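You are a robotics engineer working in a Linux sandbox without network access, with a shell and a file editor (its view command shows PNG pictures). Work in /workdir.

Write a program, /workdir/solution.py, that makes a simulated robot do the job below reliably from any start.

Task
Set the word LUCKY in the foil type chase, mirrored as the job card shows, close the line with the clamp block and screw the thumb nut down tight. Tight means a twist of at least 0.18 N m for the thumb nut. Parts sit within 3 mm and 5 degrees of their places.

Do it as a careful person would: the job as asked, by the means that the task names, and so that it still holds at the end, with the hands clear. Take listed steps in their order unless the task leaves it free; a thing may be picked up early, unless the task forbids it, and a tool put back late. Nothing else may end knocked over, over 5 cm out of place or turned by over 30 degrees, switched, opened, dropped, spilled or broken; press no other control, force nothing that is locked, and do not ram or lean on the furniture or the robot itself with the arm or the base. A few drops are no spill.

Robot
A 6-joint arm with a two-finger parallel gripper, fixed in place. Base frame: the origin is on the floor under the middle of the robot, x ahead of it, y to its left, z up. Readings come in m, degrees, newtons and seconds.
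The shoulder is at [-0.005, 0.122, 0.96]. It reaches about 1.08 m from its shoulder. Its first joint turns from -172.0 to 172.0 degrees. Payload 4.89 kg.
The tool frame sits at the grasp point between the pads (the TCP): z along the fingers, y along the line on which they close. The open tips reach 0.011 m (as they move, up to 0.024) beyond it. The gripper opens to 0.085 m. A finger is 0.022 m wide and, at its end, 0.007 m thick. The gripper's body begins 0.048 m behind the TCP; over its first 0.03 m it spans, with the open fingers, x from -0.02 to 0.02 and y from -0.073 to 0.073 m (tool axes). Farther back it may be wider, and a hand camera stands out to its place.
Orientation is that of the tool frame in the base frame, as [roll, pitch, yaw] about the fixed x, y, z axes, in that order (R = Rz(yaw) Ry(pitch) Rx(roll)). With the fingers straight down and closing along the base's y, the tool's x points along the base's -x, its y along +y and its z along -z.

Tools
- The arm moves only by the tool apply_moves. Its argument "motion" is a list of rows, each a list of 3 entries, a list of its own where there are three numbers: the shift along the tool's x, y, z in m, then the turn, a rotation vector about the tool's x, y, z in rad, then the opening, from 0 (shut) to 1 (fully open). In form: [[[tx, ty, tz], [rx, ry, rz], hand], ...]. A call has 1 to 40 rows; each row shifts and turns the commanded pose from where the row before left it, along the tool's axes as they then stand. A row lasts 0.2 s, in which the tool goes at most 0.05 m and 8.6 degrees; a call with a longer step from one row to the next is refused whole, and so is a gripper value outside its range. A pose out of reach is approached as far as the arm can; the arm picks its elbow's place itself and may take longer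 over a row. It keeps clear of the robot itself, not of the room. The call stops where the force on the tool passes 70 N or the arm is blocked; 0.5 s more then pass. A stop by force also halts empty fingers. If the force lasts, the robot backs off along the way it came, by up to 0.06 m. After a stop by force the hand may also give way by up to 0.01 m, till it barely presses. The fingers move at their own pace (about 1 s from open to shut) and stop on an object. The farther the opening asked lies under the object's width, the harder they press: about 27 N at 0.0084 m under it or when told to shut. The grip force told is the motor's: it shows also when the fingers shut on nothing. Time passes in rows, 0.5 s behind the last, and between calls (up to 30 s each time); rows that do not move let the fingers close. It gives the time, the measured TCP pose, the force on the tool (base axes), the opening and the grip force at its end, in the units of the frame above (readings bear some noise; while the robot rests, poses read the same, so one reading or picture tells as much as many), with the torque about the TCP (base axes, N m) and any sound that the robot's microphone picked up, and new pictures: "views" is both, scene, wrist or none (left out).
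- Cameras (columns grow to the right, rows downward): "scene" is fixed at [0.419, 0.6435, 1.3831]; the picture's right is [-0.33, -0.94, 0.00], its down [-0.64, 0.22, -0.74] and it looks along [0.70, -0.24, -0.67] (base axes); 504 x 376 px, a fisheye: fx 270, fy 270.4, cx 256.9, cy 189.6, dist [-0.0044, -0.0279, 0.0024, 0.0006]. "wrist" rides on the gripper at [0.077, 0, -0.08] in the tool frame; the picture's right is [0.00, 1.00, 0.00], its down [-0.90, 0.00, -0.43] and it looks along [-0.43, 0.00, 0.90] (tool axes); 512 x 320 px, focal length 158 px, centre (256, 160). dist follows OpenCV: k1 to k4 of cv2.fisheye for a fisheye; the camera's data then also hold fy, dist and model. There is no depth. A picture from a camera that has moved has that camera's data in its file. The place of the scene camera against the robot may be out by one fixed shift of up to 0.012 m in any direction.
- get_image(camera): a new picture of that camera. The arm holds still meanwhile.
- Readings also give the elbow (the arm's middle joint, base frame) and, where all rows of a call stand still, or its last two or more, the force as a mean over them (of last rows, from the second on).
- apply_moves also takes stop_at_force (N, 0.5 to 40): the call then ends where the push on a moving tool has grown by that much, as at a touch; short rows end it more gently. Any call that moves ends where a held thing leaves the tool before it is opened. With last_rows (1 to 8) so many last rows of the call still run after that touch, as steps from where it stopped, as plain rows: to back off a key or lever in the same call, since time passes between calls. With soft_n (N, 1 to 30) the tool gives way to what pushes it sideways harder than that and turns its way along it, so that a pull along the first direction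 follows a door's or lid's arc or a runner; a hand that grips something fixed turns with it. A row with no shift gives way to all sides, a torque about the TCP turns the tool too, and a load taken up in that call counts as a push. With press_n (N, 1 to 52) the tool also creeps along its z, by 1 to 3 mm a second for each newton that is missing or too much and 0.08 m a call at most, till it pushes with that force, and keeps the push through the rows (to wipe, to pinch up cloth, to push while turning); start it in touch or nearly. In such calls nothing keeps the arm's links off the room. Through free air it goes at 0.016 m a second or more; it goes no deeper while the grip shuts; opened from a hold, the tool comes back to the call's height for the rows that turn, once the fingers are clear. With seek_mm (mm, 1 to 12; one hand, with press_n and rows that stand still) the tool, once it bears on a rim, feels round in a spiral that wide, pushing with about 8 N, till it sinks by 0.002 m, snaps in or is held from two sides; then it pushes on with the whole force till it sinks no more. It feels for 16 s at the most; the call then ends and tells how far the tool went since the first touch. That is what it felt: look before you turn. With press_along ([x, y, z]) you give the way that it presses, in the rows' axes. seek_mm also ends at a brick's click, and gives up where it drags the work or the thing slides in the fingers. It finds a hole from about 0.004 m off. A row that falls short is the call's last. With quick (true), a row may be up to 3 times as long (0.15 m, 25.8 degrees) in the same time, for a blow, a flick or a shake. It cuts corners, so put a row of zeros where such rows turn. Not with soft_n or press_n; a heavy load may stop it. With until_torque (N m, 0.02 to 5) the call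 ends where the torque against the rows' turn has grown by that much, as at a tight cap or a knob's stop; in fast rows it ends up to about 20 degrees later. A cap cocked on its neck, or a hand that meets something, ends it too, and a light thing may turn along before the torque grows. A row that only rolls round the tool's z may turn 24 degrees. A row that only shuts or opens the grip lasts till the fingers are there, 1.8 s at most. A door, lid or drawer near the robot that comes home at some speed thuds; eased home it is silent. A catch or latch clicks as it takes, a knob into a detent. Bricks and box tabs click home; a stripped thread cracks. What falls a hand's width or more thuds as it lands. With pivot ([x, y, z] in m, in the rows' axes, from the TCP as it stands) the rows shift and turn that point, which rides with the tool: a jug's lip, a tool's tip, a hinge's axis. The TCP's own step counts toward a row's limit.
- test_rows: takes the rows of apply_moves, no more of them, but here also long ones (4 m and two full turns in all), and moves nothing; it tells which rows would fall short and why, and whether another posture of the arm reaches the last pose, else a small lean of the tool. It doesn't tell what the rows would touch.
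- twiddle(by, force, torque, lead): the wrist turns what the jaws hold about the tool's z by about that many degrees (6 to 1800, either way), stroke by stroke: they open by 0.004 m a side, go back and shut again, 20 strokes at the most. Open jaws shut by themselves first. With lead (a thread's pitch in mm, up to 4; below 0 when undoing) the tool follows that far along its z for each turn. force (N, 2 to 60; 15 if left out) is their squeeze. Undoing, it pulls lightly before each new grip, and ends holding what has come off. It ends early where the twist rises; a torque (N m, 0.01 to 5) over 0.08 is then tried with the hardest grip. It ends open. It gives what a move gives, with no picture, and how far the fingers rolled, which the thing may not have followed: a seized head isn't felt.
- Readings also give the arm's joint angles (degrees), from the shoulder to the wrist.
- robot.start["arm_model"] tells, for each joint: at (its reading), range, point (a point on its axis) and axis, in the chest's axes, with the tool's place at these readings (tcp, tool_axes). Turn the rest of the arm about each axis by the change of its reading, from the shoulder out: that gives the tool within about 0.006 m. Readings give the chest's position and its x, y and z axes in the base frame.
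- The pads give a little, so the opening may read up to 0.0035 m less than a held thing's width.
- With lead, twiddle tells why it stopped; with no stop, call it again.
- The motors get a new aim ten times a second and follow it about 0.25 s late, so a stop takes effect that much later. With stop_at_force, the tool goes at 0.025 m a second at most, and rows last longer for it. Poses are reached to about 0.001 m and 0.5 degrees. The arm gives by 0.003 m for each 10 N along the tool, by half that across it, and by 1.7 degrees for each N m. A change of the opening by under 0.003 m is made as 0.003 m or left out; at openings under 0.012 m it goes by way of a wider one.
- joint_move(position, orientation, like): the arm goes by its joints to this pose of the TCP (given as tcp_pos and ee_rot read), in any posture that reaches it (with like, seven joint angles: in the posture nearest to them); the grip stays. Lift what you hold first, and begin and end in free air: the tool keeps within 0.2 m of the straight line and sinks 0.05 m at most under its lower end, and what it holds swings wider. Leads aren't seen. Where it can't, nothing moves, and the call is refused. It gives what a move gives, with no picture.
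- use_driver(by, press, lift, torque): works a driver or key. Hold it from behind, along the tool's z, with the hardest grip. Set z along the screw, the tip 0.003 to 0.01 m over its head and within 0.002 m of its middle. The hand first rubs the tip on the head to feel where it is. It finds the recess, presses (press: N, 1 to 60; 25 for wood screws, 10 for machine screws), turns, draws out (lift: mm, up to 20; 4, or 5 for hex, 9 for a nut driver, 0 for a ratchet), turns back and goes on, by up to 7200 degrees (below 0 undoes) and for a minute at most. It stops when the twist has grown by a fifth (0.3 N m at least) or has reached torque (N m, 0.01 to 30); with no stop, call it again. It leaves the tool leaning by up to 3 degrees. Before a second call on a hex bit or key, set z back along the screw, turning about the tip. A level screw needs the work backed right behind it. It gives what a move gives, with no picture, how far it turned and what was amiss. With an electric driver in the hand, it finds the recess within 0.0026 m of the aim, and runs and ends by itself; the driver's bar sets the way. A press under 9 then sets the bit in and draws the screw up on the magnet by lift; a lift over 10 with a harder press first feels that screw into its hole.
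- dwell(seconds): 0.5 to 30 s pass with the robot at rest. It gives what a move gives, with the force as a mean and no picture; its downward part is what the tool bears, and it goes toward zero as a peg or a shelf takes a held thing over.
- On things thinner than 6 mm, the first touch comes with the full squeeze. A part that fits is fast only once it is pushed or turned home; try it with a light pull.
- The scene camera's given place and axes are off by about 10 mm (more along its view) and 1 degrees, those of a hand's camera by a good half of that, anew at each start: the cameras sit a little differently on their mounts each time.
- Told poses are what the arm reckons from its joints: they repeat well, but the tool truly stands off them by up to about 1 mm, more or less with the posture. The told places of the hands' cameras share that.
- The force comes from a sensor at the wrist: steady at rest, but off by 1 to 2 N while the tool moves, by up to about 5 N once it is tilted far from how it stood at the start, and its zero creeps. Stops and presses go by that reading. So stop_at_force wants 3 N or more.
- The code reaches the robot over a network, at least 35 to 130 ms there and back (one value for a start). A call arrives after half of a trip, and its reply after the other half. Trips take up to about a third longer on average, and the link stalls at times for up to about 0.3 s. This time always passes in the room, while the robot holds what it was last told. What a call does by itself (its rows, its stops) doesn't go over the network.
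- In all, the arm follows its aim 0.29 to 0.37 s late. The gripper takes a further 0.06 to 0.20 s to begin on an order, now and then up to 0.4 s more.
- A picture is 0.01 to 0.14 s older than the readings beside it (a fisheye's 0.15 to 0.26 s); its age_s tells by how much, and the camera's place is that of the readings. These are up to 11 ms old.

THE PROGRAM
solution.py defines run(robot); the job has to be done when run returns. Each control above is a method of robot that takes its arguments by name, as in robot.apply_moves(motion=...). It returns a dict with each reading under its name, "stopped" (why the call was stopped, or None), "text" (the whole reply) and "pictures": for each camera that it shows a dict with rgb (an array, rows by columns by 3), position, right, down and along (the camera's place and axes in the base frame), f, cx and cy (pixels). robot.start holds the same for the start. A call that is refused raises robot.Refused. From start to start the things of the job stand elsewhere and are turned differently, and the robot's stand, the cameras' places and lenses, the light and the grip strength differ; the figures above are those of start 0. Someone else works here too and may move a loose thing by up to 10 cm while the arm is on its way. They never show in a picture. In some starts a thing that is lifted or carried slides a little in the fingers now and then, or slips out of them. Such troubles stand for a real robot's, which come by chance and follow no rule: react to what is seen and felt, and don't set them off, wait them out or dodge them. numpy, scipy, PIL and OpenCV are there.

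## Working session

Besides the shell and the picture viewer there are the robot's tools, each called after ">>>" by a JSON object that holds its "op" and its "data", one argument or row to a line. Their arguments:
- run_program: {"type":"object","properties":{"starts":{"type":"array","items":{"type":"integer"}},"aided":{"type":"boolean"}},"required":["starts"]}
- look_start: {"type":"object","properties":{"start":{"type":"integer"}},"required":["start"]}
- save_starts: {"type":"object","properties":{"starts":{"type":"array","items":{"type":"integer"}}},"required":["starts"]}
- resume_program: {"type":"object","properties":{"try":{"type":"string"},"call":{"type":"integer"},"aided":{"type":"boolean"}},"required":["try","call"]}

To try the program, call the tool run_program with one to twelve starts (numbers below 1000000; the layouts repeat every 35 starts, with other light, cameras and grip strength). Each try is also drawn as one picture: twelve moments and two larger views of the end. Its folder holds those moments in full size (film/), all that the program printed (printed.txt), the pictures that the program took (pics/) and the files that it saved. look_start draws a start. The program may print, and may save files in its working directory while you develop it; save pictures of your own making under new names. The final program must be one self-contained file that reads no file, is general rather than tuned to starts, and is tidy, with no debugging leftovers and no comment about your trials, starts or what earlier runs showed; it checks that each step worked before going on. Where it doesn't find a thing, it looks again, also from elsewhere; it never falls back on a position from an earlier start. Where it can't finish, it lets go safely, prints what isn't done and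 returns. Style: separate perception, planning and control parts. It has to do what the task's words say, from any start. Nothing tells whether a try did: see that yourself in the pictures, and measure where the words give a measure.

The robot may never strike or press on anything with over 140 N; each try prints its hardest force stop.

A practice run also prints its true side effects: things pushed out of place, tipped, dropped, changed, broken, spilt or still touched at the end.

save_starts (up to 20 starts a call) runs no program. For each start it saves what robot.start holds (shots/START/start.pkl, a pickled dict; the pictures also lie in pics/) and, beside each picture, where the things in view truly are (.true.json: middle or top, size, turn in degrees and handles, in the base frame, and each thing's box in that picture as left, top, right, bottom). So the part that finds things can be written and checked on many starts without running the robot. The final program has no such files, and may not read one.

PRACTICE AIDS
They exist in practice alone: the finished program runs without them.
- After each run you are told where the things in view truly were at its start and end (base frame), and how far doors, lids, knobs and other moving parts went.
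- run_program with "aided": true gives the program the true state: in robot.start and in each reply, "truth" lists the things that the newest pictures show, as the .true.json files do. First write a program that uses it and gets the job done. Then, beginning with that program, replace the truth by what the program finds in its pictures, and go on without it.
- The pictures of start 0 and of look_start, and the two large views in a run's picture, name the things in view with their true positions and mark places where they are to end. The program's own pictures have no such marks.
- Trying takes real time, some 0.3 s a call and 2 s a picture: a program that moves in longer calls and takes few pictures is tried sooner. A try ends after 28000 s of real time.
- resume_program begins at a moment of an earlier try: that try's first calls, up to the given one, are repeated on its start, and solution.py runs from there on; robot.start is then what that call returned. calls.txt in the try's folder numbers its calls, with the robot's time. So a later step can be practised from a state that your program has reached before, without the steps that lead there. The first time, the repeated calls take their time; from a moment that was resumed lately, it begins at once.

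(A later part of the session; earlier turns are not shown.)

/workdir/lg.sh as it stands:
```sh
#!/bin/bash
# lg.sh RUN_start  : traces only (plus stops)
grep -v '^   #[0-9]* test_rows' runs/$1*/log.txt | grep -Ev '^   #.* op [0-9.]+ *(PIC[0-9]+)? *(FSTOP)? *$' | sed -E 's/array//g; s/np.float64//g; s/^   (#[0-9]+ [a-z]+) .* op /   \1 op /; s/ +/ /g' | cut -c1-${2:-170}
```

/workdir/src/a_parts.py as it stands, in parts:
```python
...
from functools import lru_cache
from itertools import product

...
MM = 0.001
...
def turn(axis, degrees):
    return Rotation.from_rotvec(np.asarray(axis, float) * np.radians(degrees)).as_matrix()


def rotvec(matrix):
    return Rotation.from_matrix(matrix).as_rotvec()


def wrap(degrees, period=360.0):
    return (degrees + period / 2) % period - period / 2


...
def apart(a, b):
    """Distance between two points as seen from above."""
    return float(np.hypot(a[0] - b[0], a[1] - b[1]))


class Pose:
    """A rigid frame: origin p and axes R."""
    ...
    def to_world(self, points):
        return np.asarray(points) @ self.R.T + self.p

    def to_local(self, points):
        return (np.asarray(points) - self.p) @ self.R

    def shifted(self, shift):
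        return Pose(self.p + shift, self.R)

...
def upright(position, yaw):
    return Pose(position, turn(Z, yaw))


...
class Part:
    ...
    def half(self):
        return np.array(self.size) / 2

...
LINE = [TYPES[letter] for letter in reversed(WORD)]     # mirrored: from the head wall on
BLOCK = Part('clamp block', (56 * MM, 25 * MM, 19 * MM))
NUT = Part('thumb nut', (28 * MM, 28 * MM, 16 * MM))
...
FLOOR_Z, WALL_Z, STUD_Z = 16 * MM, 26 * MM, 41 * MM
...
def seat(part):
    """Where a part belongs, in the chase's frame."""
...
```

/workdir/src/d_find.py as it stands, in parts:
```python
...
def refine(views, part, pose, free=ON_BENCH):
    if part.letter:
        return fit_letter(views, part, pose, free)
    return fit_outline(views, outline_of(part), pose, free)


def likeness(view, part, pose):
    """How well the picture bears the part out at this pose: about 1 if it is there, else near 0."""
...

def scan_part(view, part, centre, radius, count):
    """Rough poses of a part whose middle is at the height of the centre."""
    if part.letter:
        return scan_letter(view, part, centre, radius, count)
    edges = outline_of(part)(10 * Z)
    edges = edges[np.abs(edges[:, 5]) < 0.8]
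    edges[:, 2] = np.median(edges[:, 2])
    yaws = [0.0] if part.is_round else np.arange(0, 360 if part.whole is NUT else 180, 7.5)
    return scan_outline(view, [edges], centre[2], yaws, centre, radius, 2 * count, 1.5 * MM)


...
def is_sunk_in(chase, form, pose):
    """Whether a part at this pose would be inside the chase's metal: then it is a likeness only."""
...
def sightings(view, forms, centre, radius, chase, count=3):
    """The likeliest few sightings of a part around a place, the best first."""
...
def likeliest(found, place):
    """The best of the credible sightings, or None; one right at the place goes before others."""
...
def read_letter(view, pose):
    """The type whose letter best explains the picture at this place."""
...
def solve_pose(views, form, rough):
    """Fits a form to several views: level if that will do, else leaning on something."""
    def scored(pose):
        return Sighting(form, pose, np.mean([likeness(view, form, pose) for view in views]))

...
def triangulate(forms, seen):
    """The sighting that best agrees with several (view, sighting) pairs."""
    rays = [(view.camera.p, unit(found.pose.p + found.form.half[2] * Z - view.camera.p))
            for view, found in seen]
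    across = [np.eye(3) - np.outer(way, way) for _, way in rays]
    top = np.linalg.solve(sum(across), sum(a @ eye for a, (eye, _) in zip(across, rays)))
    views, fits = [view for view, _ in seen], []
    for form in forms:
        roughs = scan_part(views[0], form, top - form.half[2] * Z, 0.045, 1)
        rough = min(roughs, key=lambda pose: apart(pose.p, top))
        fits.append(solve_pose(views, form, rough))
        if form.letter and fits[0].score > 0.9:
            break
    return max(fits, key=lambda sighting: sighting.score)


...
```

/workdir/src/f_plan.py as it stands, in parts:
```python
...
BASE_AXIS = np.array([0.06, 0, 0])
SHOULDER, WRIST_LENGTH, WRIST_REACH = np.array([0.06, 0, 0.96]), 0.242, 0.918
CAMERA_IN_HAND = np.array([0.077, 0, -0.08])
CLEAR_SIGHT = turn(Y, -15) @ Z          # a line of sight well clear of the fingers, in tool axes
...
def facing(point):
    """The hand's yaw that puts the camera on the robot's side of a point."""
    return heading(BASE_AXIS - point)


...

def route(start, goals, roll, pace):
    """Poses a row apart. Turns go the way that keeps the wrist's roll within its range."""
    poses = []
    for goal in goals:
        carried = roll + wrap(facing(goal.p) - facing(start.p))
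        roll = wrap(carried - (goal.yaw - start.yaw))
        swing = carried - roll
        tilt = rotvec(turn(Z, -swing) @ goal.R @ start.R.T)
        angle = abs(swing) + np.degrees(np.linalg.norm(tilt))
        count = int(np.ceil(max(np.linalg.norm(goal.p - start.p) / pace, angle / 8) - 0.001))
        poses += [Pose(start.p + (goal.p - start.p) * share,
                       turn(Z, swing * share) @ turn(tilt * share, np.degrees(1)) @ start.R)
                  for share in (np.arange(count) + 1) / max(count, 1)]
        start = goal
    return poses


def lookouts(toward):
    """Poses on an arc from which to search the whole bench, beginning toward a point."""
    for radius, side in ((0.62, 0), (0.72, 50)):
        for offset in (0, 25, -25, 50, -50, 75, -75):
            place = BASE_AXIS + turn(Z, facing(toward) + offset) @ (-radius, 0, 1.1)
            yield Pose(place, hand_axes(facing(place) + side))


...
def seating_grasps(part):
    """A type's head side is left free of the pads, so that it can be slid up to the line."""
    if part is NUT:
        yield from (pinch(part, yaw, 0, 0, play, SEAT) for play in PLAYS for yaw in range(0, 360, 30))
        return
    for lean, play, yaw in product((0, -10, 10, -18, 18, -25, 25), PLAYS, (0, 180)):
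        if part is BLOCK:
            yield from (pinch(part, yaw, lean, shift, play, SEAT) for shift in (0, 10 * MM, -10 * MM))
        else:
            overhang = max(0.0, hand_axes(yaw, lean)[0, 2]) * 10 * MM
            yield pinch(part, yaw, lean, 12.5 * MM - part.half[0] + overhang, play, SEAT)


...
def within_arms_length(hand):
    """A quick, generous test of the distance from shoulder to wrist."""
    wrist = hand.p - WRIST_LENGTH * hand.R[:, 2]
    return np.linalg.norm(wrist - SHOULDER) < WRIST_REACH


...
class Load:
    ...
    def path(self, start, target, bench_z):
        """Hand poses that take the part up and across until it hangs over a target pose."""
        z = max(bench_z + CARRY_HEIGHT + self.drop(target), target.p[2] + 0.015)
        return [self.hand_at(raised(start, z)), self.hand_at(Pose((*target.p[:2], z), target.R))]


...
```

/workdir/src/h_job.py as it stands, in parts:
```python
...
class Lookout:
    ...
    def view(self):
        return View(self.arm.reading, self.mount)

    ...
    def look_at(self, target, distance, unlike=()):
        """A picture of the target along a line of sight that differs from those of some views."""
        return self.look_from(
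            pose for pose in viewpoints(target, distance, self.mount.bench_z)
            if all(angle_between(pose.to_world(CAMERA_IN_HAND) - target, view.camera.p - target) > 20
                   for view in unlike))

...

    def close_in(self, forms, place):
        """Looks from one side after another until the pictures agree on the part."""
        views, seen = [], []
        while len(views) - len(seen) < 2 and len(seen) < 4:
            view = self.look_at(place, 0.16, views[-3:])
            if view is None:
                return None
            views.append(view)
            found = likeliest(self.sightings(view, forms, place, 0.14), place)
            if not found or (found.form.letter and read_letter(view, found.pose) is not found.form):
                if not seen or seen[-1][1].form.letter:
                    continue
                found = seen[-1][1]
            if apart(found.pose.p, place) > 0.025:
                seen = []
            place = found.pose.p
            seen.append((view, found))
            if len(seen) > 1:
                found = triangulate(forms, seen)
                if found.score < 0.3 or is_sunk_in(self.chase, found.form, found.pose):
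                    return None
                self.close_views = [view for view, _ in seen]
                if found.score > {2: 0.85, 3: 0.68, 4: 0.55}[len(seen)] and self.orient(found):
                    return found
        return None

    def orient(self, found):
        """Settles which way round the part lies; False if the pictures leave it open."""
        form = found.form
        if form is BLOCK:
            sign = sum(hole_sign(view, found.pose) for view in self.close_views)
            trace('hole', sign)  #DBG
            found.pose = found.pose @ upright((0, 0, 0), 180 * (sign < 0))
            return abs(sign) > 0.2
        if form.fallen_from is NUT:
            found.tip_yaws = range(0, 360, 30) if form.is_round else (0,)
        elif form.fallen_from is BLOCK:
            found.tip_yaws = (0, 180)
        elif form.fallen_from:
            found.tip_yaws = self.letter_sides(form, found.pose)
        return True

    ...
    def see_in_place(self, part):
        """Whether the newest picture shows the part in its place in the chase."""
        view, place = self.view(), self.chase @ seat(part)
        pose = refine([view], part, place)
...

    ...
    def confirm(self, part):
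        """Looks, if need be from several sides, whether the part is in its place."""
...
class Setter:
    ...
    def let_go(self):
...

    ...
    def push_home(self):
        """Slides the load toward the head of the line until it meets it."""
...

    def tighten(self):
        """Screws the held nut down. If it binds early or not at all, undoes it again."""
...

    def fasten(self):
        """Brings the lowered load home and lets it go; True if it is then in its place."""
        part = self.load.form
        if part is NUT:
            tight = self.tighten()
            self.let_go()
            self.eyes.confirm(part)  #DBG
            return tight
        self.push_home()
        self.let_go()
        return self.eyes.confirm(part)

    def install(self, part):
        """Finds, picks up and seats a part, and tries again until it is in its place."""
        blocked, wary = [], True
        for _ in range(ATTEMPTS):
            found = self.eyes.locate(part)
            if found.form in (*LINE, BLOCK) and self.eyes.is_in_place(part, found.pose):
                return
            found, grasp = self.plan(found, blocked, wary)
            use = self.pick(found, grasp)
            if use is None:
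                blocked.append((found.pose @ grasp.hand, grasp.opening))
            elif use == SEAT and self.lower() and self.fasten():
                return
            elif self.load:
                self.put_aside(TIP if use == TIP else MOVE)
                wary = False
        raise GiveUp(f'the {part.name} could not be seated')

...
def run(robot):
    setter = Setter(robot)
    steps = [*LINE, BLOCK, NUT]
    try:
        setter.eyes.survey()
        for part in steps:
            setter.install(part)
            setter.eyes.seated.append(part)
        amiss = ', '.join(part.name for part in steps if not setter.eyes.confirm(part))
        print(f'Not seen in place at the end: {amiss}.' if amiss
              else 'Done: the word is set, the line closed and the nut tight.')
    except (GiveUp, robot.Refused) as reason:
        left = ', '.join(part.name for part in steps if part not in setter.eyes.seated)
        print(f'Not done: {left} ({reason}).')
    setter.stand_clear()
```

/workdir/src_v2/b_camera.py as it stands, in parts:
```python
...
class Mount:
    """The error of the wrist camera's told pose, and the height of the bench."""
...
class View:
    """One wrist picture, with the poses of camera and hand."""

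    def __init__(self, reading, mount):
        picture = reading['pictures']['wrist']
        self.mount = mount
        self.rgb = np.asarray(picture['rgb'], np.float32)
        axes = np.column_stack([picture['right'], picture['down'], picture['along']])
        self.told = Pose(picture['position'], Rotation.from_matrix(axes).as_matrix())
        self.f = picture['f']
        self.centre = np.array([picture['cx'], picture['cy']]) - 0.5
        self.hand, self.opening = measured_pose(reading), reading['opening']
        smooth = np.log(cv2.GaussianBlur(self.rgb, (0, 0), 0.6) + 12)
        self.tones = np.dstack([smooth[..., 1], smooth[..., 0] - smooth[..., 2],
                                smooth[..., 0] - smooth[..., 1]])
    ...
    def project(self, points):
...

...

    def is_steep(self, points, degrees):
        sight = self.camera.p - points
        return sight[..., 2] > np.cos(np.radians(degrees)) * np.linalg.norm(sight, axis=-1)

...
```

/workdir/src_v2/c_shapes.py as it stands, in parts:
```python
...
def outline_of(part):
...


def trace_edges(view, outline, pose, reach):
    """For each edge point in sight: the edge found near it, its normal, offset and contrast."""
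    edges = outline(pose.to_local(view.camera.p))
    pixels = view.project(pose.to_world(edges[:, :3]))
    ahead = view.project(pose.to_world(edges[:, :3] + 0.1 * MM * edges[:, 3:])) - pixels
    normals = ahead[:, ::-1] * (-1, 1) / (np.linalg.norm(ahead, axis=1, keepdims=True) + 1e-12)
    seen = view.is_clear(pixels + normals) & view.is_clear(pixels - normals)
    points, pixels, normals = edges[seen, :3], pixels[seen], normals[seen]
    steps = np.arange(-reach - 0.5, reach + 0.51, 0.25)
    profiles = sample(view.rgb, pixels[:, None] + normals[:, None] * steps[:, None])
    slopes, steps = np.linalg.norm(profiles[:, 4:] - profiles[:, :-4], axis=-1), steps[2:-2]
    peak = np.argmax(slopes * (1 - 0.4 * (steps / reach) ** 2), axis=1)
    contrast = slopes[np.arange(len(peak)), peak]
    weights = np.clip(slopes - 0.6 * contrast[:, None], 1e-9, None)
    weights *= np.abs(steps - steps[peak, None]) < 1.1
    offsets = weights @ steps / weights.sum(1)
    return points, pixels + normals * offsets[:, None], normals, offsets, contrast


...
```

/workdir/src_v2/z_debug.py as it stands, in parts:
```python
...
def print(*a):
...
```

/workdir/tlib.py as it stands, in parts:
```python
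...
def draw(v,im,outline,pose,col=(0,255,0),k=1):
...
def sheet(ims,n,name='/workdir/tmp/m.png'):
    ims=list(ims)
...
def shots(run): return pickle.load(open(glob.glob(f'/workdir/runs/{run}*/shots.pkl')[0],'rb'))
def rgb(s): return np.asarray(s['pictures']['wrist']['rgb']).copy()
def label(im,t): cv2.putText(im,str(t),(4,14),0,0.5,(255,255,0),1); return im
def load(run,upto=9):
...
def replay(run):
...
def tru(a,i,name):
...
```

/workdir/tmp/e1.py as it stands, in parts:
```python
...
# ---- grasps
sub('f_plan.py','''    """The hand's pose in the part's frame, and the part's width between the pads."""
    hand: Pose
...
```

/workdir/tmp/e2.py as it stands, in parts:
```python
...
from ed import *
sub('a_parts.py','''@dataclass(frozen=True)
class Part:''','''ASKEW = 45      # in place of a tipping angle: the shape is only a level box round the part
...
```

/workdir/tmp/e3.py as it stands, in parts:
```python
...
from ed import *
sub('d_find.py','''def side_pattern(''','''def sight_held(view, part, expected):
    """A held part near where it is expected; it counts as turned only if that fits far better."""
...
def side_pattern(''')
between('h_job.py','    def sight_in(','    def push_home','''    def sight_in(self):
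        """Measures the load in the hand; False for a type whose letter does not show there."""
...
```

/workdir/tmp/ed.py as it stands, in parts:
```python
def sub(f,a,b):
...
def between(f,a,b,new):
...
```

>>> {"op": "run_program", "data": {
  "starts": [25,33,9,19,21,2],
  "aided": true
}}

```text
start 25: the program ran to its end; ended at 537 s after 288 calls; force stops 0; side effects: none; picture: runs/020_start25/film.png
truly, at the start (base frame, m): letter y type middle [0.496, 0.463, 0.872], turned -1.0 degrees; letter k type middle [0.384, 0.529, 0.872], turned -1.0 degrees; letter c type middle [0.384, 0.465, 0.872], turned -1.0 degrees; letter u type middle [0.495, 0.399, 0.872], turned -1.0 degrees; letter l type middle [0.496, 0.527, 0.872], turned -1.0 degrees; clamp block middle [0.978, 0.544, 0.859], turned -122.0 degrees; thumb nut middle [0.697, 0.339, 0.858], turned 74.0 degrees; letter v type middle [0.383, 0.401, 0.872], turned -1.0 degrees; type board middle [0.44, 0.464, 0.855], turned -1.0 degrees; letter t type middle [0.44, 0.528, 0.872], turned -1.0 degrees; favour tin lid middle [0.29, 0.72, 0.894], turned 0.0 degrees
truly, at the end (base frame, m): letter y type middle [0.624, 0.425, 0.878], turned 0.0 degrees; letter k type middle [0.646, 0.425, 0.878], turned 0.0 degrees; letter c type middle [0.666, 0.425, 0.878], turned 0.0 degrees; letter u type middle [0.685, 0.425, 0.878], turned 0.0 degrees; letter l type middle [0.704, 0.425, 0.878], turned 0.0 degrees; clamp block middle [0.978, 0.544, 0.859], turned -122.0 degrees; thumb nut middle [0.697, 0.339, 0.858], turned 74.0 degrees
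truly, parts that move: jewel case lid turns from 0 (shut) to 98 (open) degrees: -0 at the start, -0 to -0 on the way, -0 at the end; ring case lid turns from 0 (shut) to 98 (open) degrees: -0 at the start, -0 to -0 on the way, -0 at the end; ribbon winder reel table turns from 0 (shut) to 360 (open) degrees: 0 at the start, 0 to 0 on the way, 0 at the end
Not done: clamp block, thumb nut (the clamp block was not found).

start 33: the program ran to its end; ended at 469 s after 165 calls; force stops 0; side effects: none; picture: runs/020_start33/film.png
truly, at the start (base frame, m): letter y type middle [0.572, 0.101, 0.872], turned -67.0 degrees; letter k type middle [0.586, 0.229, 0.872], turned -67.0 degrees; letter c type middle [0.528, 0.203, 0.872], turned -67.0 degrees; letter u type middle [0.513, 0.075, 0.872], turned -67.0 degrees; letter l type middle [0.631, 0.126, 0.872], turned -67.0 degrees; clamp block middle [0.79, -0.183, 0.859], turned 113.0 degrees; thumb nut middle [0.855, -0.233, 0.858], turned 132.0 degrees; type chase middle [0.721, -0.05, 0.87], turned -45.0 degrees; type board middle [0.55, 0.152, 0.855], turned -67.0 degrees; letter t type middle [0.609, 0.177, 0.872], turned -67.0 degrees; job card middle [0.844, 0.004, 0.875], turned -47.0 degrees; letter v type middle [0.469, 0.178, 0.872], turned -67.0 degrees
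truly, at the end (base frame, m): letter y type middle [0.671, 0.001, 0.878], turned -45.0 degrees; letter k type middle [0.686, -0.014, 0.878], turned -45.0 degrees; letter c type middle [0.7, -0.028, 0.878], turned -45.0 degrees; letter u type middle [0.714, -0.043, 0.878], turned -45.0 degrees; letter l type middle [0.727, -0.056, 0.878], turned -45.0 degrees; clamp block middle [0.754, -0.082, 0.875], turned -45.0 degrees; thumb nut middle [0.762, -0.091, 0.893], turned 104.0 degrees; type chase middle [0.721, -0.049, 0.87], turned -45.0 degrees; job card middle [0.844, 0.004, 0.875], turned -47.0 degrees; star bow middle [0.834, 0.17, 0.862], turned 135.0 degrees; letter t type middle [0.609, 0.177, 0.872], turned -67.0 degrees; gift box middle [1.039, 0.049, 0.878], turned -45.0 degrees; type board middle [0.55, 0.152, 0.855], turned -67.0 degrees; star bow middle [0.898, 0.233, 0.862], turned 135.0 degrees; gift box lid middle [1.138, -0.05, 0.86], turned -45.0 degrees; jewel case lid middle [0.771, 0.318, 0.889], turned to -0.0 degrees (shut 0.0, open 98.0)
truly, parts that move: jewel case lid turns from 0 (shut) to 98 (open) degrees: -0 at the start, -0 to -0 on the way, -0 at the end; ring case lid turns from 0 (shut) to 98 (open) degrees: -0 at the start, -0 to -0 on the way, -0 at the end
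Not seen in place at the end: clamp block.

start 9: the program ran to its end; ended at 709 s after 254 calls; force stops 0; side effects: none; picture: runs/020_start9/film.png
truly, at the start (base frame, m): letter y type middle [0.873, 0.111, 0.872], turned -128.0 degrees; letter k type middle [0.993, 0.159, 0.872], turned -128.0 degrees; letter c type middle [0.942, 0.199, 0.872], turned -128.0 degrees; letter u type middle [0.823, 0.151, 0.872], turned -128.0 degrees; letter l type middle [0.923, 0.072, 0.872], turned -128.0 degrees; clamp block middle [0.595, -0.109, 0.859], turned -147.0 degrees; thumb nut middle [0.67, 0.032, 0.858], turned -40.0 degrees; type chase middle [0.728, -0.014, 0.87], turned -135.0 degrees; letter v type middle [0.892, 0.239, 0.872], turned -128.0 degrees; type board middle [0.908, 0.155, 0.855], turned -128.0 degrees; job card middle [0.811, -0.092, 0.875], turned -135.0 degrees
truly, at the end (base frame, m): letter y type middle [0.779, 0.036, 0.878], turned -135.0 degrees; letter k type middle [0.763, 0.021, 0.878], turned -135.0 degrees; letter c type middle [0.749, 0.006, 0.878], turned -135.0 degrees; letter u type middle [0.735, -0.007, 0.878], turned -135.0 degrees; letter l type middle [0.722, -0.02, 0.878], turned -135.0 degrees; clamp block middle [0.696, -0.046, 0.875], turned -135.0 degrees; thumb nut middle [0.687, -0.055, 0.893], turned -122.0 degrees; type chase middle [0.728, -0.014, 0.87], turned -135.0 degrees; job card middle [0.81, -0.094, 0.875], turned -135.0 degrees; star bow middle [0.947, -0.127, 0.862], turned 45.0 degrees; type board middle [0.908, 0.155, 0.855], turned -128.0 degrees; letter t type middle [0.958, 0.115, 0.872], turned -128.0 degrees; gift box middle [0.827, -0.333, 0.878], turned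 -135.0 degrees; letter v type middle [0.892, 0.239, 0.872], turned -128.0 degrees; star bow middle [1.011, -0.191, 0.862], turned 45.0 degrees; jewel case lid middle [1.096, -0.064, 0.889], turned to -0.0 degrees (shut 0.0, open 98.0)
truly, parts that move: jewel case lid turns from 0 (shut) to 98 (open) degrees: -0 at the start, -0 to -0 on the way, -0 at the end; ribbon winder reel table turns from 0 (shut) to 360 (open) degrees: 0 at the start, 0 to 0 on the way, 0 at the end
Not seen in place at the end: clamp block.

start 19: the program ran to its end; ended at 420 s after 154 calls; force stops 0; side effects: none; picture: runs/020_start19/film.png
truly, at the start (base frame, m): letter y type middle [0.811, 0.248, 0.872], turned -143.0 degrees; letter k type middle [0.939, 0.264, 0.872], turned -143.0 degrees; letter c type middle [0.901, 0.315, 0.872], turned -143.0 degrees; letter u type middle [0.773, 0.299, 0.872], turned -143.0 degrees; letter l type middle [0.85, 0.197, 0.872], turned -143.0 degrees; clamp block middle [0.527, -0.045, 0.859], turned -176.0 degrees; thumb nut middle [0.477, -0.001, 0.858], turned 143.0 degrees
truly, at the end (base frame, m): letter y type middle [0.708, 0.177, 0.878], turned -135.0 degrees; letter k type middle [0.693, 0.162, 0.878], turned -135.0 degrees; letter c type middle [0.679, 0.148, 0.878], turned -135.0 degrees; letter u type middle [0.665, 0.134, 0.878], turned -135.0 degrees; letter l type middle [0.652, 0.121, 0.878], turned -135.0 degrees; clamp block middle [0.625, 0.095, 0.875], turned -135.0 degrees; thumb nut middle [0.616, 0.086, 0.893], turned -128.0 degrees; type chase middle [0.658, 0.127, 0.87], turned -135.0 degrees; job card middle [0.739, 0.028, 0.875], turned -139.0 degrees; star bow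 middle [0.877, 0.014, 0.862], turned 45.0 degrees; letter t type middle [0.895, 0.23, 0.872], turned -143.0 degrees; type board middle [0.856, 0.282, 0.855], turned -143.0 degrees; gift box middle [0.757, -0.191, 0.878], turned -135.0 degrees; letter v type middle [0.863, 0.366, 0.872], turned -143.0 degrees; star bow middle [0.94, -0.049, 0.862], turned 45.0 degrees; jewel case lid middle [1.025, 0.078, 0.889], turned to -0.0 degrees (shut 0.0, open 98.0)
truly, parts that move: jewel case lid turns from 0 (shut) to 98 (open) degrees: -0 at the start, -0 to -0 on the way, -0 at the end; ring case lid turns from 0 (shut) to 98 (open) degrees: -0 at the start, -0 to -0 on the way, -0 at the end; ribbon winder reel table turns from 0 (shut) to 360 (open) degrees: 0 at the start, 0 to 0 on the way, 0 at the end
Not seen in place at the end: clamp block.

start 21: the program ran to its end; ended at 703 s after 270 calls; force stops 0; side effects: none; picture: runs/020_start21/film.png
truly, at the start (base frame, m): letter y type middle [0.865, 0.167, 0.872], turned -124.0 degrees; letter k type middle [0.98, 0.224, 0.872], turned -124.0 degrees; letter c type middle [0.927, 0.26, 0.872], turned -124.0 degrees; letter u type middle [0.812, 0.203, 0.872], turned -124.0 degrees; letter l type middle [0.918, 0.131, 0.872], turned -124.0 degrees; clamp block middle [0.653, -0.181, 0.859], turned 57.0 degrees; thumb nut middle [0.546, -0.112, 0.858], turned 110.0 degrees; gift box lid middle [0.728, -0.361, 0.86], turned -135.0 degrees
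truly, at the end (base frame, m): letter y type middle [0.779, 0.107, 0.878], turned -135.0 degrees; letter k type middle [0.764, 0.091, 0.878], turned -135.0 degrees; letter c type middle [0.749, 0.077, 0.878], turned -135.0 degrees; letter u type middle [0.736, 0.063, 0.878], turned -135.0 degrees; letter l type middle [0.722, 0.051, 0.878], turned -135.0 degrees; clamp block middle [0.696, 0.025, 0.875], turned -135.0 degrees; thumb nut middle [0.687, 0.015, 0.893], turned -102.0 degrees; type chase middle [0.728, 0.057, 0.87], turned -135.0 degrees; job card middle [0.792, -0.056, 0.875], turned -139.0 degrees; star bow middle [0.948, -0.057, 0.862], turned 45.0 degrees; type board middle [0.896, 0.213, 0.855], turned -124.0 degrees; letter t type middle [0.949, 0.178, 0.872], turned -124.0 degrees; letter v type middle [0.874, 0.296, 0.872], turned -124.0 degrees; gift box middle [0.827, -0.262, 0.878], turned -135.0 degrees; star bow middle [1.011, -0.12, 0.862], turned 45.0 degrees; jewel case lid middle [1.096, 0.007, 0.889], turned to -0.0 degrees (shut 0.0, open 98.0)
truly, parts that move: ribbon winder reel table turns from 0 (shut) to 360 (open) degrees: 0 at the start, 0 to 0 on the way, 0 at the end; jewel case lid turns from 0 (shut) to 98 (open) degrees: -0 at the start, -0 to -0 on the way, -0 at the end
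Not seen in place at the end: clamp block.

start 2: the program ran to its end; ended at 432 s after 156 calls; force stops 0; side effects: none; picture: runs/020_start2/film.png
truly, at the start (base frame, m): letter y type middle [0.738, 0.215, 0.872], turned -136.0 degrees; letter k type middle [0.863, 0.246, 0.872], turned -136.0 degrees; letter c type middle [0.819, 0.292, 0.872], turned -136.0 degrees; letter u type middle [0.694, 0.261, 0.872], turned -136.0 degrees; letter l type middle [0.782, 0.168, 0.872], turned -136.0 degrees; clamp block middle [0.414, -0.15, 0.859], turned -88.0 degrees; thumb nut middle [0.562, 0.144, 0.858], turned 173.0 degrees
truly, at the end (base frame, m): letter y type middle [0.673, 0.142, 0.878], turned -135.0 degrees; letter k type middle [0.657, 0.127, 0.878], turned -135.0 degrees; letter c type middle [0.644, 0.112, 0.878], turned -135.0 degrees; letter u type middle [0.63, 0.098, 0.878], turned -135.0 degrees; letter l type middle [0.616, 0.086, 0.878], turned -135.0 degrees; clamp block middle [0.59, 0.059, 0.875], turned -135.0 degrees; thumb nut middle [0.581, 0.05, 0.893], turned -93.0 degrees; type chase middle [0.623, 0.092, 0.87], turned -135.0 degrees; job card middle [0.704, -0.019, 0.875], turned -135.0 degrees; letter t type middle [0.823, 0.207, 0.872], turned -136.0 degrees; star bow middle [0.841, -0.021, 0.862], turned 45.0 degrees; type board middle [0.778, 0.253, 0.855], turned -136.0 degrees; gift box middle [0.721, -0.226, 0.878], turned -135.0 degrees; letter v type middle [0.775, 0.338, 0.872], turned -136.0 degrees; star bow middle [0.905, -0.085, 0.862], turned 45.0 degrees; jewel case lid middle [0.99, 0.042, 0.889], turned to -0.0 degrees (shut 0.0, open 98.0)
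truly, parts that move: jewel case lid turns from 0 (shut) to 98 (open) degrees: -0 at the start, -0 to -0 on the way, -0 at the end; ribbon winder reel table turns from 0 (shut) to 360 (open) degrees: 0 at the start, 0 to 0 on the way, 0 at the end
Not seen in place at the end: clamp block.
```

```bash
cd /workdir && ./lg.sh 020_start25 200 | awk '/seated letter L/{f=1} f' | head -n 50; grep -h '^seated clamp' runs/020*/log.txt | head -30
```

```text
seated letter L [0.15 0.34 0. ] 0.42 1.039
sightings clamp block [(([979., 545., 859.]), 0, 0.86), (([711., 557., 872.]), 0, 0.25), (([713., 504., 859.]), 0, 0.0)]
sightings clamp block [(([980., 544., 859.]), 0, 0.96), (([918., 682., 859.]), 0, 0.1), (([987., 687., 859.]), 0, 0.0)]
sightings clamp block [(([684., 300., 859.]), 0, 0.2), (([624., 308., 872.]), 0, 0.03), (([601., 502., 859.]), 0, 0.01)]
sightings clamp block [(([743., 425., 872.]), 0, 0.76), (([978., 544., 859.]), 0, 0.68), (([1028., 284., 872.]), 0, 0.22)]
sightings clamp block [(([738., 420., 885.]), 0, 0.21), (([715., 562., 859.]), 0, 0.19), (([662., 563., 859.]), 0, 0.18)]
sightings clamp block [(([751., 396., 885.]), 0, 0.24), (([767., 411., 885.]), 0, 0.21), (([747., 415., 885.]), 0, 0.1)]
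sightings clamp block [(([979., 544., 859.]), 0, 1.14), (([1045., 293., 859.]), 0, 0.27), (([1026., 261., 872.]), 0, 0.23)]
sightings clamp block [(([979., 544., 859.]), 0, 0.98), (([968., 527., 859.]), 0, 0.29), (([985., 524., 859.]), 0, 0.13)]
sightings clamp block [(([980., 544., 859.]), 0, 0.51), (([958., 543., 859.]), 0, 0.06), (([986., 525., 859.]), 0, 0.02)]
 solve [56. 25. 19.] 0 [970.91 532.71 861.82] 57.3 ground 1.181 tilt 11.456 0.257
sightings clamp block [(([980., 545., 859.]), 0, 0.55), (([755., 546., 885.]), 0, 0.31), (([795., 501., 859.]), 0, 0.01)]
sightings clamp block [(([740., 396., 885.]), 0, 0.2), (([709., 542., 872.]), 0, 0.17), (([661., 557., 872.]), 0, 0.17)]
sightings clamp block [(([760., 390., 872.]), 0, 0.19), (([935., 273., 872.]), 0, 0.11), (([737., 369., 885.]), 0, 0.04)]
sightings clamp block [(([733., 396., 885.]), 0, 0.47), (([733., 415., 885.]), 0, 0.32), (([746., 441., 872.]), 0, 0.29)]
sightings clamp block [(([729., 536., 885.]), 0, 0.27), (([704., 536., 885.]), 0, 0.23), (([869., 295., 859.]), 0, 0.21)]
sightings clamp block [(([731., 534., 872.]), 0, 0.31), (([765., 406., 885.]), 0, 0.24), (([750., 534., 872.]), 0, 0.21)]
sightings clamp block [(([740., 428., 872.]), 0, 0.22), (([736., 479., 885.]), 0, 0.13), (([682., 547., 885.]), 0, 0.1)]
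 solve [56. 25. 19.] 0 [737.78 508.15 873.33] -1.3 ground 14.496 tilt 0.0 0.006
sightings clamp block [(([707., 570., 859.]), 0, 0.27), (([977., 257., 885.]), 0, 0.23), (([977., 283., 885.]), 0, 0.19)]
sightings clamp block [(([914., 104., 859.]), 0, 0.19), (([686., 504., 859.]), 0, 0.0), (([710., 169., 859.]), 0, 0.0)]
sightings clamp block [(([681., 507., 859.]), 0, 0.0), (([147., 760., 859.]), 0, 0.0), (([621., 504., 859.]), 0, 0.0)]
sightings clamp block [(([797., 165., 859.]), 0, 0.28), (([756., 220., 872.]), 0, 0.21), (([632., 214., 859.]), 0, 0.0)]
sightings clamp block [(([415., 695., 872.]), 0, 0.23), (([-97., 649., 859.]), 0, 0.03), (([157., 690., 859.]), 0, 0.0)]
sightings clamp block [(([871., 51., 872.]), 0, 0.11), (([660., 61., 859.]), 0, 0.0), (([ 728., -255., 859.]), 0, 0.0)]
sightings clamp block [(([ 191., -709., 859.]), 0, 0.03), (([ 233., -733., 885.]), 0, 0.0), (([ 701., -170., 885.]), 0, 0.0)]
sightings clamp block [(([704., 542., 872.]), 0, 0.27), (([992., 250., 859.]), 0, 0.26), (([992., 108., 859.]), 0, 0.09)]
sightings clamp block [(([440., 860., 859.]), 0, 0.51), (([489., 662., 885.]), 0, 0.46), (([463., 670., 872.]), 0, 0.19)]
sightings clamp block [(([627., 554., 872.]), 0, 0.07), (([431., 794., 885.]), 0, 0.06), (([452., 677., 859.]), 0, 0.04)]
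sightings clamp block [(([528., 804., 885.]), 0, 0.19), (([543., 803., 885.]), 0, 0.12), (([490., 673., 872.]), 0, 0.12)]
sightings clamp block [(([416., 869., 859.]), 0, 0.23), (([427., 861., 872.]), 0, 0.19), (([407., 880., 885.]), 0, 0.09)]
sightings clamp block [(([443., 757., 872.]), 0, 0.58), (([439., 862., 859.]), 0, 0.37), (([422., 862., 859.]), 0, 0.32)]
sightings clamp block [(([418., 750., 885.]), 0, 0.31), (([392., 883., 872.]), 0, 0.2), (([423., 747., 859.]), 0, 0.1)]
sightings clamp block [(([522., 170., 859.]), 0, 0.31), (([511., 150., 885.]), 0, 0.07), (([562., 223., 859.]), 0, 0.01)]
sightings clamp block [(([416., 698., 885.]), 0, 0.44), (([468., 999., 859.]), 0, 0.0), (([ 508., 1000., 859.]), 0, 0.0)]
sightings clamp block [(([397., 690., 885.]), 0, 0.03), (([299., 695., 859.]), 0, 0.01), (([466., 810., 859.]), 0, 0.0)]
sightings clamp block [(([435., 845., 872.]), 0, 0.56), (([450., 837., 885.]), 0, 0.22), (([528., 832., 872.]), 0, 0.09)]
sightings clamp block [(([426., 860., 872.]), 0, 0.32), (([406., 911., 885.]), 0, 0.06), (([404., 910., 859.]), 0, 0.05)]
 solve [56. 25. 19.] 0 [445.66 853.25 866.31] 2.1 ground -9.76 tilt 20.619 0.235
sightings clamp block [(([ 810., -347., 859.]), 0, 0.0), (([662., 15., 859.]), 0, 0.0), (([ 652., -238., 859.]), 0, 0.0)]
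sightings clamp block [(([ 720., -242., 885.]), 0, 0.19), (([ 659., -245., 885.]), 0, 0.17), (([ 478., -435., 859.]), 0, 0.0)]
PRINT Not done: clamp block, thumb nut (the clamp block was not found).
cpu 119.583
seated clamp block [-1.28 -0.11  0.  ] -0.213 0.828
seated clamp block [-0.66  0.6   0.  ] 2.098 0.058
seated clamp block [-2.84 -0.22  0.  ] -0.398 0.239
seated clamp block [-4.7   4.43  0.  ] 10.11 0.072
seated clamp block [-4.19 -0.02  0.  ] -0.467 0.423
seated clamp block [1.03 0.16 0.  ] 0.179 0.656
seated clamp block [-1.2  -0.59  0.  ] -2.506 0.08
seated clamp block [1.11 0.37 0.  ] 0.499 0.223
seated clamp block [-0.44  1.05  0.  ] 0.762 0.128
seated clamp block [-0.58  0.01  0.  ] 0.838 0.679
seated clamp block [-0.71  0.55  0.  ] -0.509 0.182
seated clamp block [-3.41  0.44  0.  ] 1.236 0.235
seated clamp block [-1.29  3.81  0.  ] 9.272 0.026
seated clamp block [-0.5  0.3  0. ] 0.496 0.669
seated clamp block [-0.97 -1.05  0.  ] -0.829 0.23
seated clamp block [-3.68  0.04  0.  ] -0.053 0.335
seated clamp block [-1.58  0.61  0.  ] 1.094 0.17
seated clamp block [-1.61 -0.58  0.  ] -0.454 0.533
seated clamp block [-1.13 -0.4   0.  ] -2.412 0.15
seated clamp block [-3.14  0.64  0.  ] 0.311 0.213
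seated clamp block [-0.37  2.07  0.  ] 5.916 0.084
```

```bash
cd /workdir && awk '/seated letter L/{f=1} f' runs/020_start25/log.txt | head -n 42 | sed -E 's/array//g; s/np.float64//g; s/ F \[.* op / op /; s/ +/ /g' | cut -c1-190
```

```text
seated letter L [0.15 0.34 0. ] 0.42 1.039
sightings clamp block [(([979., 545., 859.]), 0, 0.86), (([711., 557., 872.]), 0, 0.25), (([713., 504., 859.]), 0, 0.0)]
 #203 apply 8 t 382.3 [889.3 543.6 946.3] [-179.7 -34.8 0.8] op 37.7 PIC61
sightings clamp block [(([980., 544., 859.]), 0, 0.96), (([918., 682., 859.]), 0, 0.1), (([987., 687., 859.]), 0, 0.0)]
 #204 test_rows row 4, 5, 6, 7, 8, 9, 10, 11, 12, 13, 14, 15, 16, 17, 18, 19, 20, 21, 22, 23, 24, 25, 26, 27, 28, 29, 30, 31, 
 #205 test_rows row 3, 4, 5, 6, 7, 8, 9, 10, 11, 12, 13, 14, 15, 16, 17, 18, 20 (row 3: joint 3 at its end (1 is at the should
 #206 test_rows row 4, 5, 6, 7, 8, 9, 10, 11, 12, 13, 14, 15, 16, 17, 19 (row 4: joint 3 at its end (1 is at the shoulder); sh
sightings clamp block [(([684., 300., 859.]), 0, 0.2), (([624., 308., 872.]), 0, 0.03), (([601., 502., 859.]), 0, 0.01)]
 #207 test_rows row 4, 5, 6, 7, 8, 9, 10, 11, 12, 13, 14, 15, 16, 17, 18, 20 (row 4: joint 3 at its end (1 is at the shoulder)
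 #208 test_rows row 5, 6, 7, 8, 9, 10, 11, 12, 14 (row 5: joint 3 at its end (1 is at the shoulder); short by 0.004 m and 5.0 
 #210 apply 6 t 387.4 [785.8 430.9 993.9] [-180. -35.1 -2.9] op 37.7 PIC62
sightings clamp block [(([743., 425., 872.]), 0, 0.76), (([978., 544., 859.]), 0, 0.68), (([1028., 284., 872.]), 0, 0.22)]
 #212 apply 27 t 395.4 [755.4 434.4 953.1] [-179.8 15.3 -148.2] op 37.7 PIC63
sightings clamp block [(([738., 420., 885.]), 0, 0.21), (([715., 562., 859.]), 0, 0.19), (([662., 563., 859.]), 0, 0.18)]
 #214 apply 11 t 399.2 [743.7 447.5 951.1] [179.9 10.1 -93.2] op 37.7 PIC64
sightings clamp block [(([751., 396., 885.]), 0, 0.24), (([767., 411., 885.]), 0, 0.21), (([747., 415., 885.]), 0, 0.1)]
 #216 apply 13 t 403.6 [ 958.7 391.2 1009.4] [ 179.9 29.9 -156.6] op 37.7 PIC65
sightings clamp block [(([979., 544., 859.]), 0, 1.14), (([1045., 293., 859.]), 0, 0.27), (([1026., 261., 872.]), 0, 0.23)]
 #217 test_rows row 4, 5, 6, 7, 8, 9, 10, 11, 12, 13, 14, 15, 16, 17, 18, 19, 20, 21, 22, 23, 24, 25, 26, 27, 28 (row 4: joint
 #218 test_rows row 4, 5, 6, 7, 8, 9, 10, 11, 12, 13, 14, 15, 16, 18 (row 4: joint 3 at its end (1 is at the shoulder); short 
 #219 test_rows row 4, 5, 6, 7, 8, 9, 10, 11, 12, 13, 14, 15, 16, 17, 18, 19, 20, 21, 22, 23, 24, 25, 26, 27, 28, 29, 30, 31 (
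 #220 test_rows row 4, 5, 6, 7, 8, 9, 10, 11, 12, 13, 14, 15, 16, 17, 19 (row 4: joint 3 at its end (1 is at the shoulder); sh
 #222 apply 7 t 407.3 [953.3 513. 948. ] [ 179.8 42. -129.3] op 37.7 PIC66
sightings clamp block [(([979., 544., 859.]), 0, 0.98), (([968., 527., 859.]), 0, 0.29), (([985., 524., 859.]), 0, 0.13)]
 #223 test_rows row 4, 5, 6, 7, 8, 9, 10, 11, 12, 13, 14, 15, 16, 17, 18, 19, 20, 21, 23 (row 4: joint 3 at its end (1 is at t
 #224 test_rows row 6, 7, 8, 9, 10, 11, 12, 13, 14, 15, 16, 17, 18, 19, 20, 21, 22, 23, 24, 25, 26, 29, 33 (row 6: joint 3 at 
 #225 test_rows row 4, 5, 6, 7, 8, 9, 10, 11, 12, 13, 14, 15, 16, 17, 18, 22 (row 4: joint 3 at its end (1 is at the shoulder)
 #226 test_rows row 6, 7, 8, 9, 10, 11, 12, 13, 14, 15, 16, 17, 18, 19, 20, 21, 22, 23, 24, 25, 26, 27, 28, 29, 30, 32, 35 (ro
 #228 apply 9 t 410.8 [939.8 536.5 949. ] [ 179.8 42.1 -169.4] op 37.7 PIC67
sightings clamp block [(([980., 544., 859.]), 0, 0.51), (([958., 543., 859.]), 0, 0.06), (([986., 525., 859.]), 0, 0.02)]
 solve [56. 25. 19.] 0 [970.91 532.71 861.82] 57.3 ground 1.181 tilt 11.456 0.257
 #230 apply 7 t 414.4 [ 825.7 518.6 1009.3] [-179.8 30. -145.9] op 37.7 PIC68
sightings clamp block [(([980., 545., 859.]), 0, 0.55), (([755., 546., 885.]), 0, 0.31), (([795., 501., 859.]), 0, 0.01)]
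 #232 apply 5 t 417.3 [ 721.7 404.4 1026.6] [-180. 15. -148.7] op 37.7 PIC69
sightings clamp block [(([740., 396., 885.]), 0, 0.2), (([709., 542., 872.]), 0, 0.17), (([661., 557., 872.]), 0, 0.17)]
 #234 apply 6 t 421.0 [ 857.8 272. 1026.2] [-179.8 14.8 -161.2] op 37.7 PIC70
sightings clamp block [(([760., 390., 872.]), 0, 0.19), (([935., 273., 872.]), 0, 0.11), (([737., 369., 885.]), 0, 0.04)]
 #236 apply 7 t 424.9 [ 662.6 403.4 1025.7] [-179.9 15.1 -146.5] op 37.7 PIC71
sightings clamp block [(([733., 396., 885.]), 0, 0.47), (([733., 415., 885.]), 0, 0.32), (([746., 441., 872.]), 0, 0.29)]
 #238 apply 4 t 427.8 [746.7 403.6 965.9] [-180. 14.8 -149.2] op 37.7 PIC72
sightings clamp block [(([729., 536., 885.]), 0, 0.27), (([704., 536., 885.]), 0, 0.23), (([869., 295., 859.]), 0, 0.21)]
 #240 apply 9 t 430.9 [735.5 418.2 964.7] [-179.9 10. -94.6] op 37.7 PIC73
```

```bash
cd /workdir && cat > tmp/v1.py <<'E'
from tlib import *
a,V=replay('020_start25')
ims=[]
for i in (61,65,66,67):
    v=V(i); im=rgb(a[i]); im[v.clear==0]//=2; draw(v,im,outline_of(BLOCK),upright((0.979,0.544,0.859),-122)); ims.append(label(im,i))
sheet(ims,2)
vs=[V(66),V(67)]; p=upright((0.979,0.544,0.859),-122)
print(solve_pose(vs,BLOCK,p))
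print([(q.p,q.yaw) for q in scan_part(vs[0],BLOCK,p.p,0.045,1)])
E
python -c "exec(open('tmp/v1.py').read())" | cut -c1-250
```

```text
  solve [56. 25. 19.] 0 [979.34 544.59 858.83] -121.9 ground -0.701 tilt 0.0 0.733
Sighting(form=Part(name='clamp block', size=(0.056, 0.025, 0.019), letter='', fallen_from=None, tipped=0), pose=<tlib.Pose object at 0x7f7917baf890>, score=np.float64(0.7332361424650576), tip_yaws=())
[(array([0.97, 0.53, 0.86]), 52.50000000000003), (array([0.96, 0.51, 0.86]), 59.99999999999997)]
```

View /workdir/tmp/m.png

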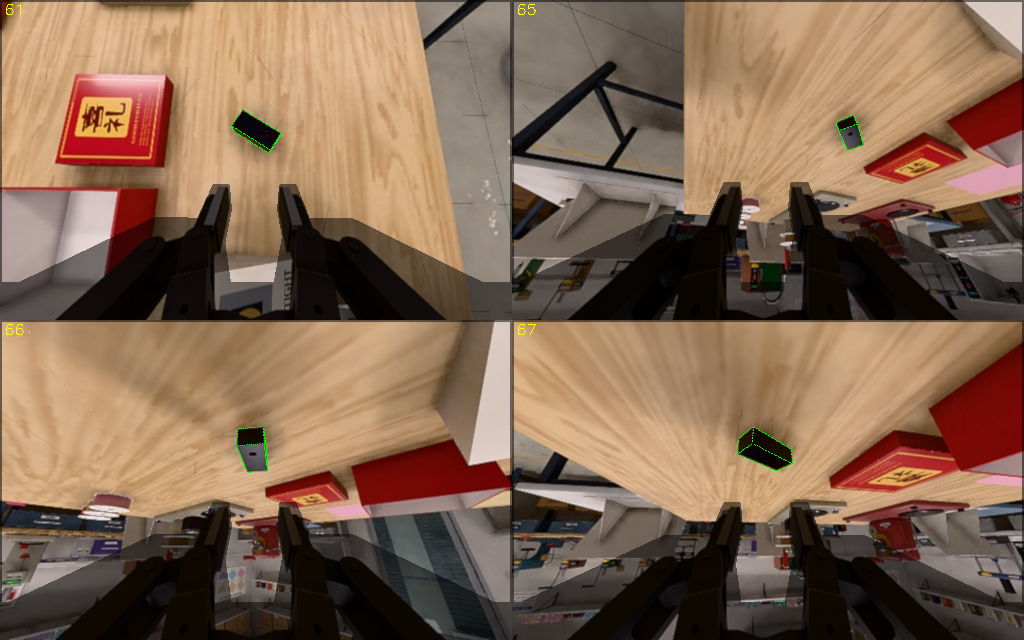

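```bash
cd /workdir && cat > tmp/e4.py <<'E'
import sys; sys.path.insert(0,'tmp')
from ed import *
between('f_plan.py','def route(','def lookouts','''def wrist_offset(hand):
    """From the shoulder to the wrist."""
    return hand.p - WRIST_LENGTH * hand.R[:, 2] - SHOULDER


def drawn_in(hand, stretch):
    """The pose, brought level toward the shoulder if the arm would stretch farther than that."""
    offset = wrist_offset(hand)
    share = np.sqrt(max(stretch ** 2 - offset[2] ** 2, 0.01)) / np.hypot(*offset[:2])
    return hand.shifted(offset * (1, 1, 0) * min(0.0, share - 1))


def leg(start, goal, swing, pace):
    """Poses a row apart up to a goal, on a way that swings by so much about the vertical."""
    tilt = rotvec(turn(Z, -swing) @ goal.R @ start.R.T)
    stretch = max(EASY_REACH, *(np.linalg.norm(wrist_offset(end)) for end in (start, goal)))
    angle = abs(swing) + np.degrees(np.linalg.norm(tilt))
    least = int(np.ceil(max(np.linalg.norm(goal.p - start.p) / pace, angle / 8) - 0.001))
    for rows in count(least):
        poses = [drawn_in(Pose(start.p + (goal.p - start.p) * share,
                               turn(Z, swing * share) @ turn(tilt * share, np.degrees(1)) @ start.R),
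                          stretch) for share in np.linspace(0, 1, rows + 1)]
        if all(np.linalg.norm(b.p - a.p) < 1.01 * pace for a, b in zip(poses, poses[1:])):
            return poses[1:]


def route(start, goals, roll, pace):
    """Poses through the goals. Turns go the way that keeps the wrist's roll within its range."""
    poses = []
    for goal in goals:
        carried = roll + wrap(facing(goal.p) - facing(start.p))
        roll = wrap(carried - (goal.yaw - start.yaw))
        poses += leg(start, goal, carried - roll, pace)
        start = goal
    return poses


''')
sub('f_plan.py','''SHOULDER, WRIST_LENGTH, WRIST_REACH = np.array([0.06, 0, 0.96]), 0.242, 0.918
''','''SHOULDER, WRIST_LENGTH = np.array([0.06, 0, 0.96]), 0.242
EASY_REACH, FULL_REACH = 0.88, 0.918    # from the shoulder to the wrist
''')
sub('f_plan.py','''    wrist = hand.p - WRIST_LENGTH * hand.R[:, 2]
    return np.linalg.norm(wrist - SHOULDER) < WRIST_REACH''','''    return np.linalg.norm(wrist_offset(hand)) < FULL_REACH''')
sub('a_parts.py','from itertools import product','import itertools')
sub('f_plan.py','in count(least)','in itertools.count(least)')
t=open('src/f_plan.py').read().replace(' in product(',' in itertools.product('); open('src/f_plan.py','w').write(t)
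sub('d_find.py','''        roughs = scan_part(views[0], form, top - form.half[2] * Z, 0.045, 1)
        rough = min(roughs, key=lambda pose: apart(pose.p, top))
        fits.append(solve_pose(views, form, rough))
''','''        middle = top - form.half[2] * Z
        roughs = [min(scan_part(views[0], form, middle, 0.045, 1), key=lambda p: apart(p.p, top))]
        roughs += [Pose(middle, found.pose.R) for _, found in seen if found.form == form]
        rough = max((refine(views, form, pose) for pose in roughs),
                    key=lambda pose: mean_likeness(views, form, pose))
        fits.append(solve_pose(views, form, rough))
''')
sub('d_find.py','np.mean([likeness(view, form, pose) for view in views]))','mean_likeness(views, form, pose))')
sub('d_find.py','''def scan_part(''','''def mean_likeness(views, part, pose):
    return float(np.mean([likeness(view, part, pose) for view in views]))


def scan_part(''')
between('h_job.py','    def close_in(','    def orient','''    def close_in(self, forms, place):
        """Looks from one side after another until the pictures agree on the part."""
        views, seen, solved = [], [], None
        while len(views) - len(seen) < 2 and len(seen) < 4:
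            view = self.look_at(place, 0.16, views[-3:])
            if view is None:
                break
            views.append(view)
            found = likeliest(self.sightings(view, forms, place, 0.14), place)
            if not found or (found.form.letter and read_letter(view, found.pose) is not found.form):
                if not seen or seen[-1][1].form.letter:
                    continue
                found = seen[-1][1]
            if apart(found.pose.p, place) > 0.025:
                seen, solved = [], None
            place = found.pose.p
            seen.append((view, found))
            if len(seen) > 1:
                solved = triangulate(forms, seen)
                if solved.score < 0.3 or is_sunk_in(self.chase, solved.form, solved.pose):
                    return None
                self.close_views = [view for view, _ in seen]
                if solved.score > (0.85 if len(seen) == 2 else 0.68) and self.orient(solved):
                    return solved
        return solved if solved and solved.score > 0.55 and self.orient(solved) else None

''')
# hidden edges
sub('b_camera.py','''    """One wrist picture, with the poses of camera and hand."""

    def __init__(self, reading, mount):
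        picture = reading['pictures']['wrist']
        self.mount = mount
''','''    """One wrist picture, with the poses of camera, hand and, once it is known, chase."""

    def __init__(self, reading, mount, chase=None):
        picture = reading['pictures']['wrist']
        self.mount, self.chase = mount, chase
''')
sub('b_camera.py','''    def is_steep(''','''    def is_walled_in(self, points):
        """Which points lie down in the chase's frame, where no edge shows."""
        if self.chase is None:
            return np.zeros(len(points), bool)
        x, y, z = self.chase.to_local(points).T
        return (np.abs(x) < 85 * MM) & (np.abs(y) < 20 * MM) & (z < WALL_Z - 2 * MM)

    def is_steep(''')
sub('c_shapes.py','''    pixels = view.project(pose.to_world(edges[:, :3]))
    ahead''','''    edges = edges[~view.is_walled_in(pose.to_world(edges[:, :3]))]
    pixels = view.project(pose.to_world(edges[:, :3]))
    ahead''')
sub('h_job.py','return View(self.arm.reading, self.mount)','return View(self.arm.reading, self.mount, self.chase)')
between('h_job.py','    def fasten(','    def install','''    def fasten(self):
        """Brings the lowered load home and lets it go; True if it is then in its place."""
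        part = self.load.form
        if part is NUT:
            tight = self.tighten()
            self.let_go()
            return tight
        self.push_home()
        self.let_go()
        self.eyes.see_in_place(part)  #DBG
        return part is BLOCK or self.eyes.confirm(part)     # the block only sinks over the stud

''')
sub('h_job.py','for part in steps if not setter.eyes.confirm(part))','for part in (NUT, *LINE) if not setter.eyes.confirm(part))')
E
python tmp/e4.py && cat > tmp/v1.py <<'E'
from tlib import *
import re
trace=lambda *a:0
import tlib; tlib.trace=trace
for run in ('020_start2','020_start9','020_start19','020_start21','020_start33'):
    run+='/'
    a=pickle.load(open(f'runs/{run}shots.pkl','rb')); L=open(f'runs/{run}log.txt').read()
    m=Mount(); c=[l for l in L.split('\n') if l.startswith('calib')][-1]; n=[float(x) for x in re.findall(r'-?\d+\.?\d*',c)]
    m.error=np.r_[np.array(n[2:5])/1000,np.radians(n[5:8])]; m.bench_z=0.85+n[8]/1000; m.known=True
    t=tru(a,len(a)-1,'type chase'); ch=upright((*t['centre'][:2],m.bench_z),t['yaw'])
    last=None; got={}
    for l in L.split('\n'):
        x=re.search(r'PIC(\d+)',l)
        if x: last=int(x[1])
        if l.startswith('seated'): got.setdefault(l.split(' [')[0],last)
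    out=[]
    for key in ('seated letter L','seated clamp block'):
        for chase in (None,ch):
            v=View(a[got[key]],m,chase); p=refine([v],BLOCK,ch@seat(BLOCK)); out.append((round(likeness(v,BLOCK,p),2),((ch@seat(BLOCK)).to_local(p.p)*1000).round(1)[:2].tolist()))
    print(run,out)
E
python -c "exec(open('tmp/v1.py').read())" | sed 's/np.float64//g'
```

```text
020_start2/ [((0.18), [2.4, 1.0]), ((0.2), [-4.0, 1.0]), ((0.42), [-2.7, 0.7]), ((0.51), [1.0, 0.6])]
020_start9/ [((0.49), [-1.4, 2.1]), ((0.55), [3.0, 2.4]), ((0.53), [-1.9, 1.7]), ((0.5), [5.0, 1.7])]
020_start19/ [((0.15), [0.0, -1.3]), ((0.16), [2.0, -1.2]), ((0.83), [-1.6, -2.2]), ((0.86), [4.5, -2.1])]
020_start21/ [((0.13), [1.2, 0.6]), ((0.19), [3.0, 0.7]), ((0.68), [-0.1, -0.1]), ((0.65), [-0.3, -0.1])]
020_start33/ [((0.16), [0.8, 1.9]), ((0.18), [-5.3, 2.0]), ((0.67), [-0.7, 1.9]), ((0.68), [-1.8, 1.7])]
```

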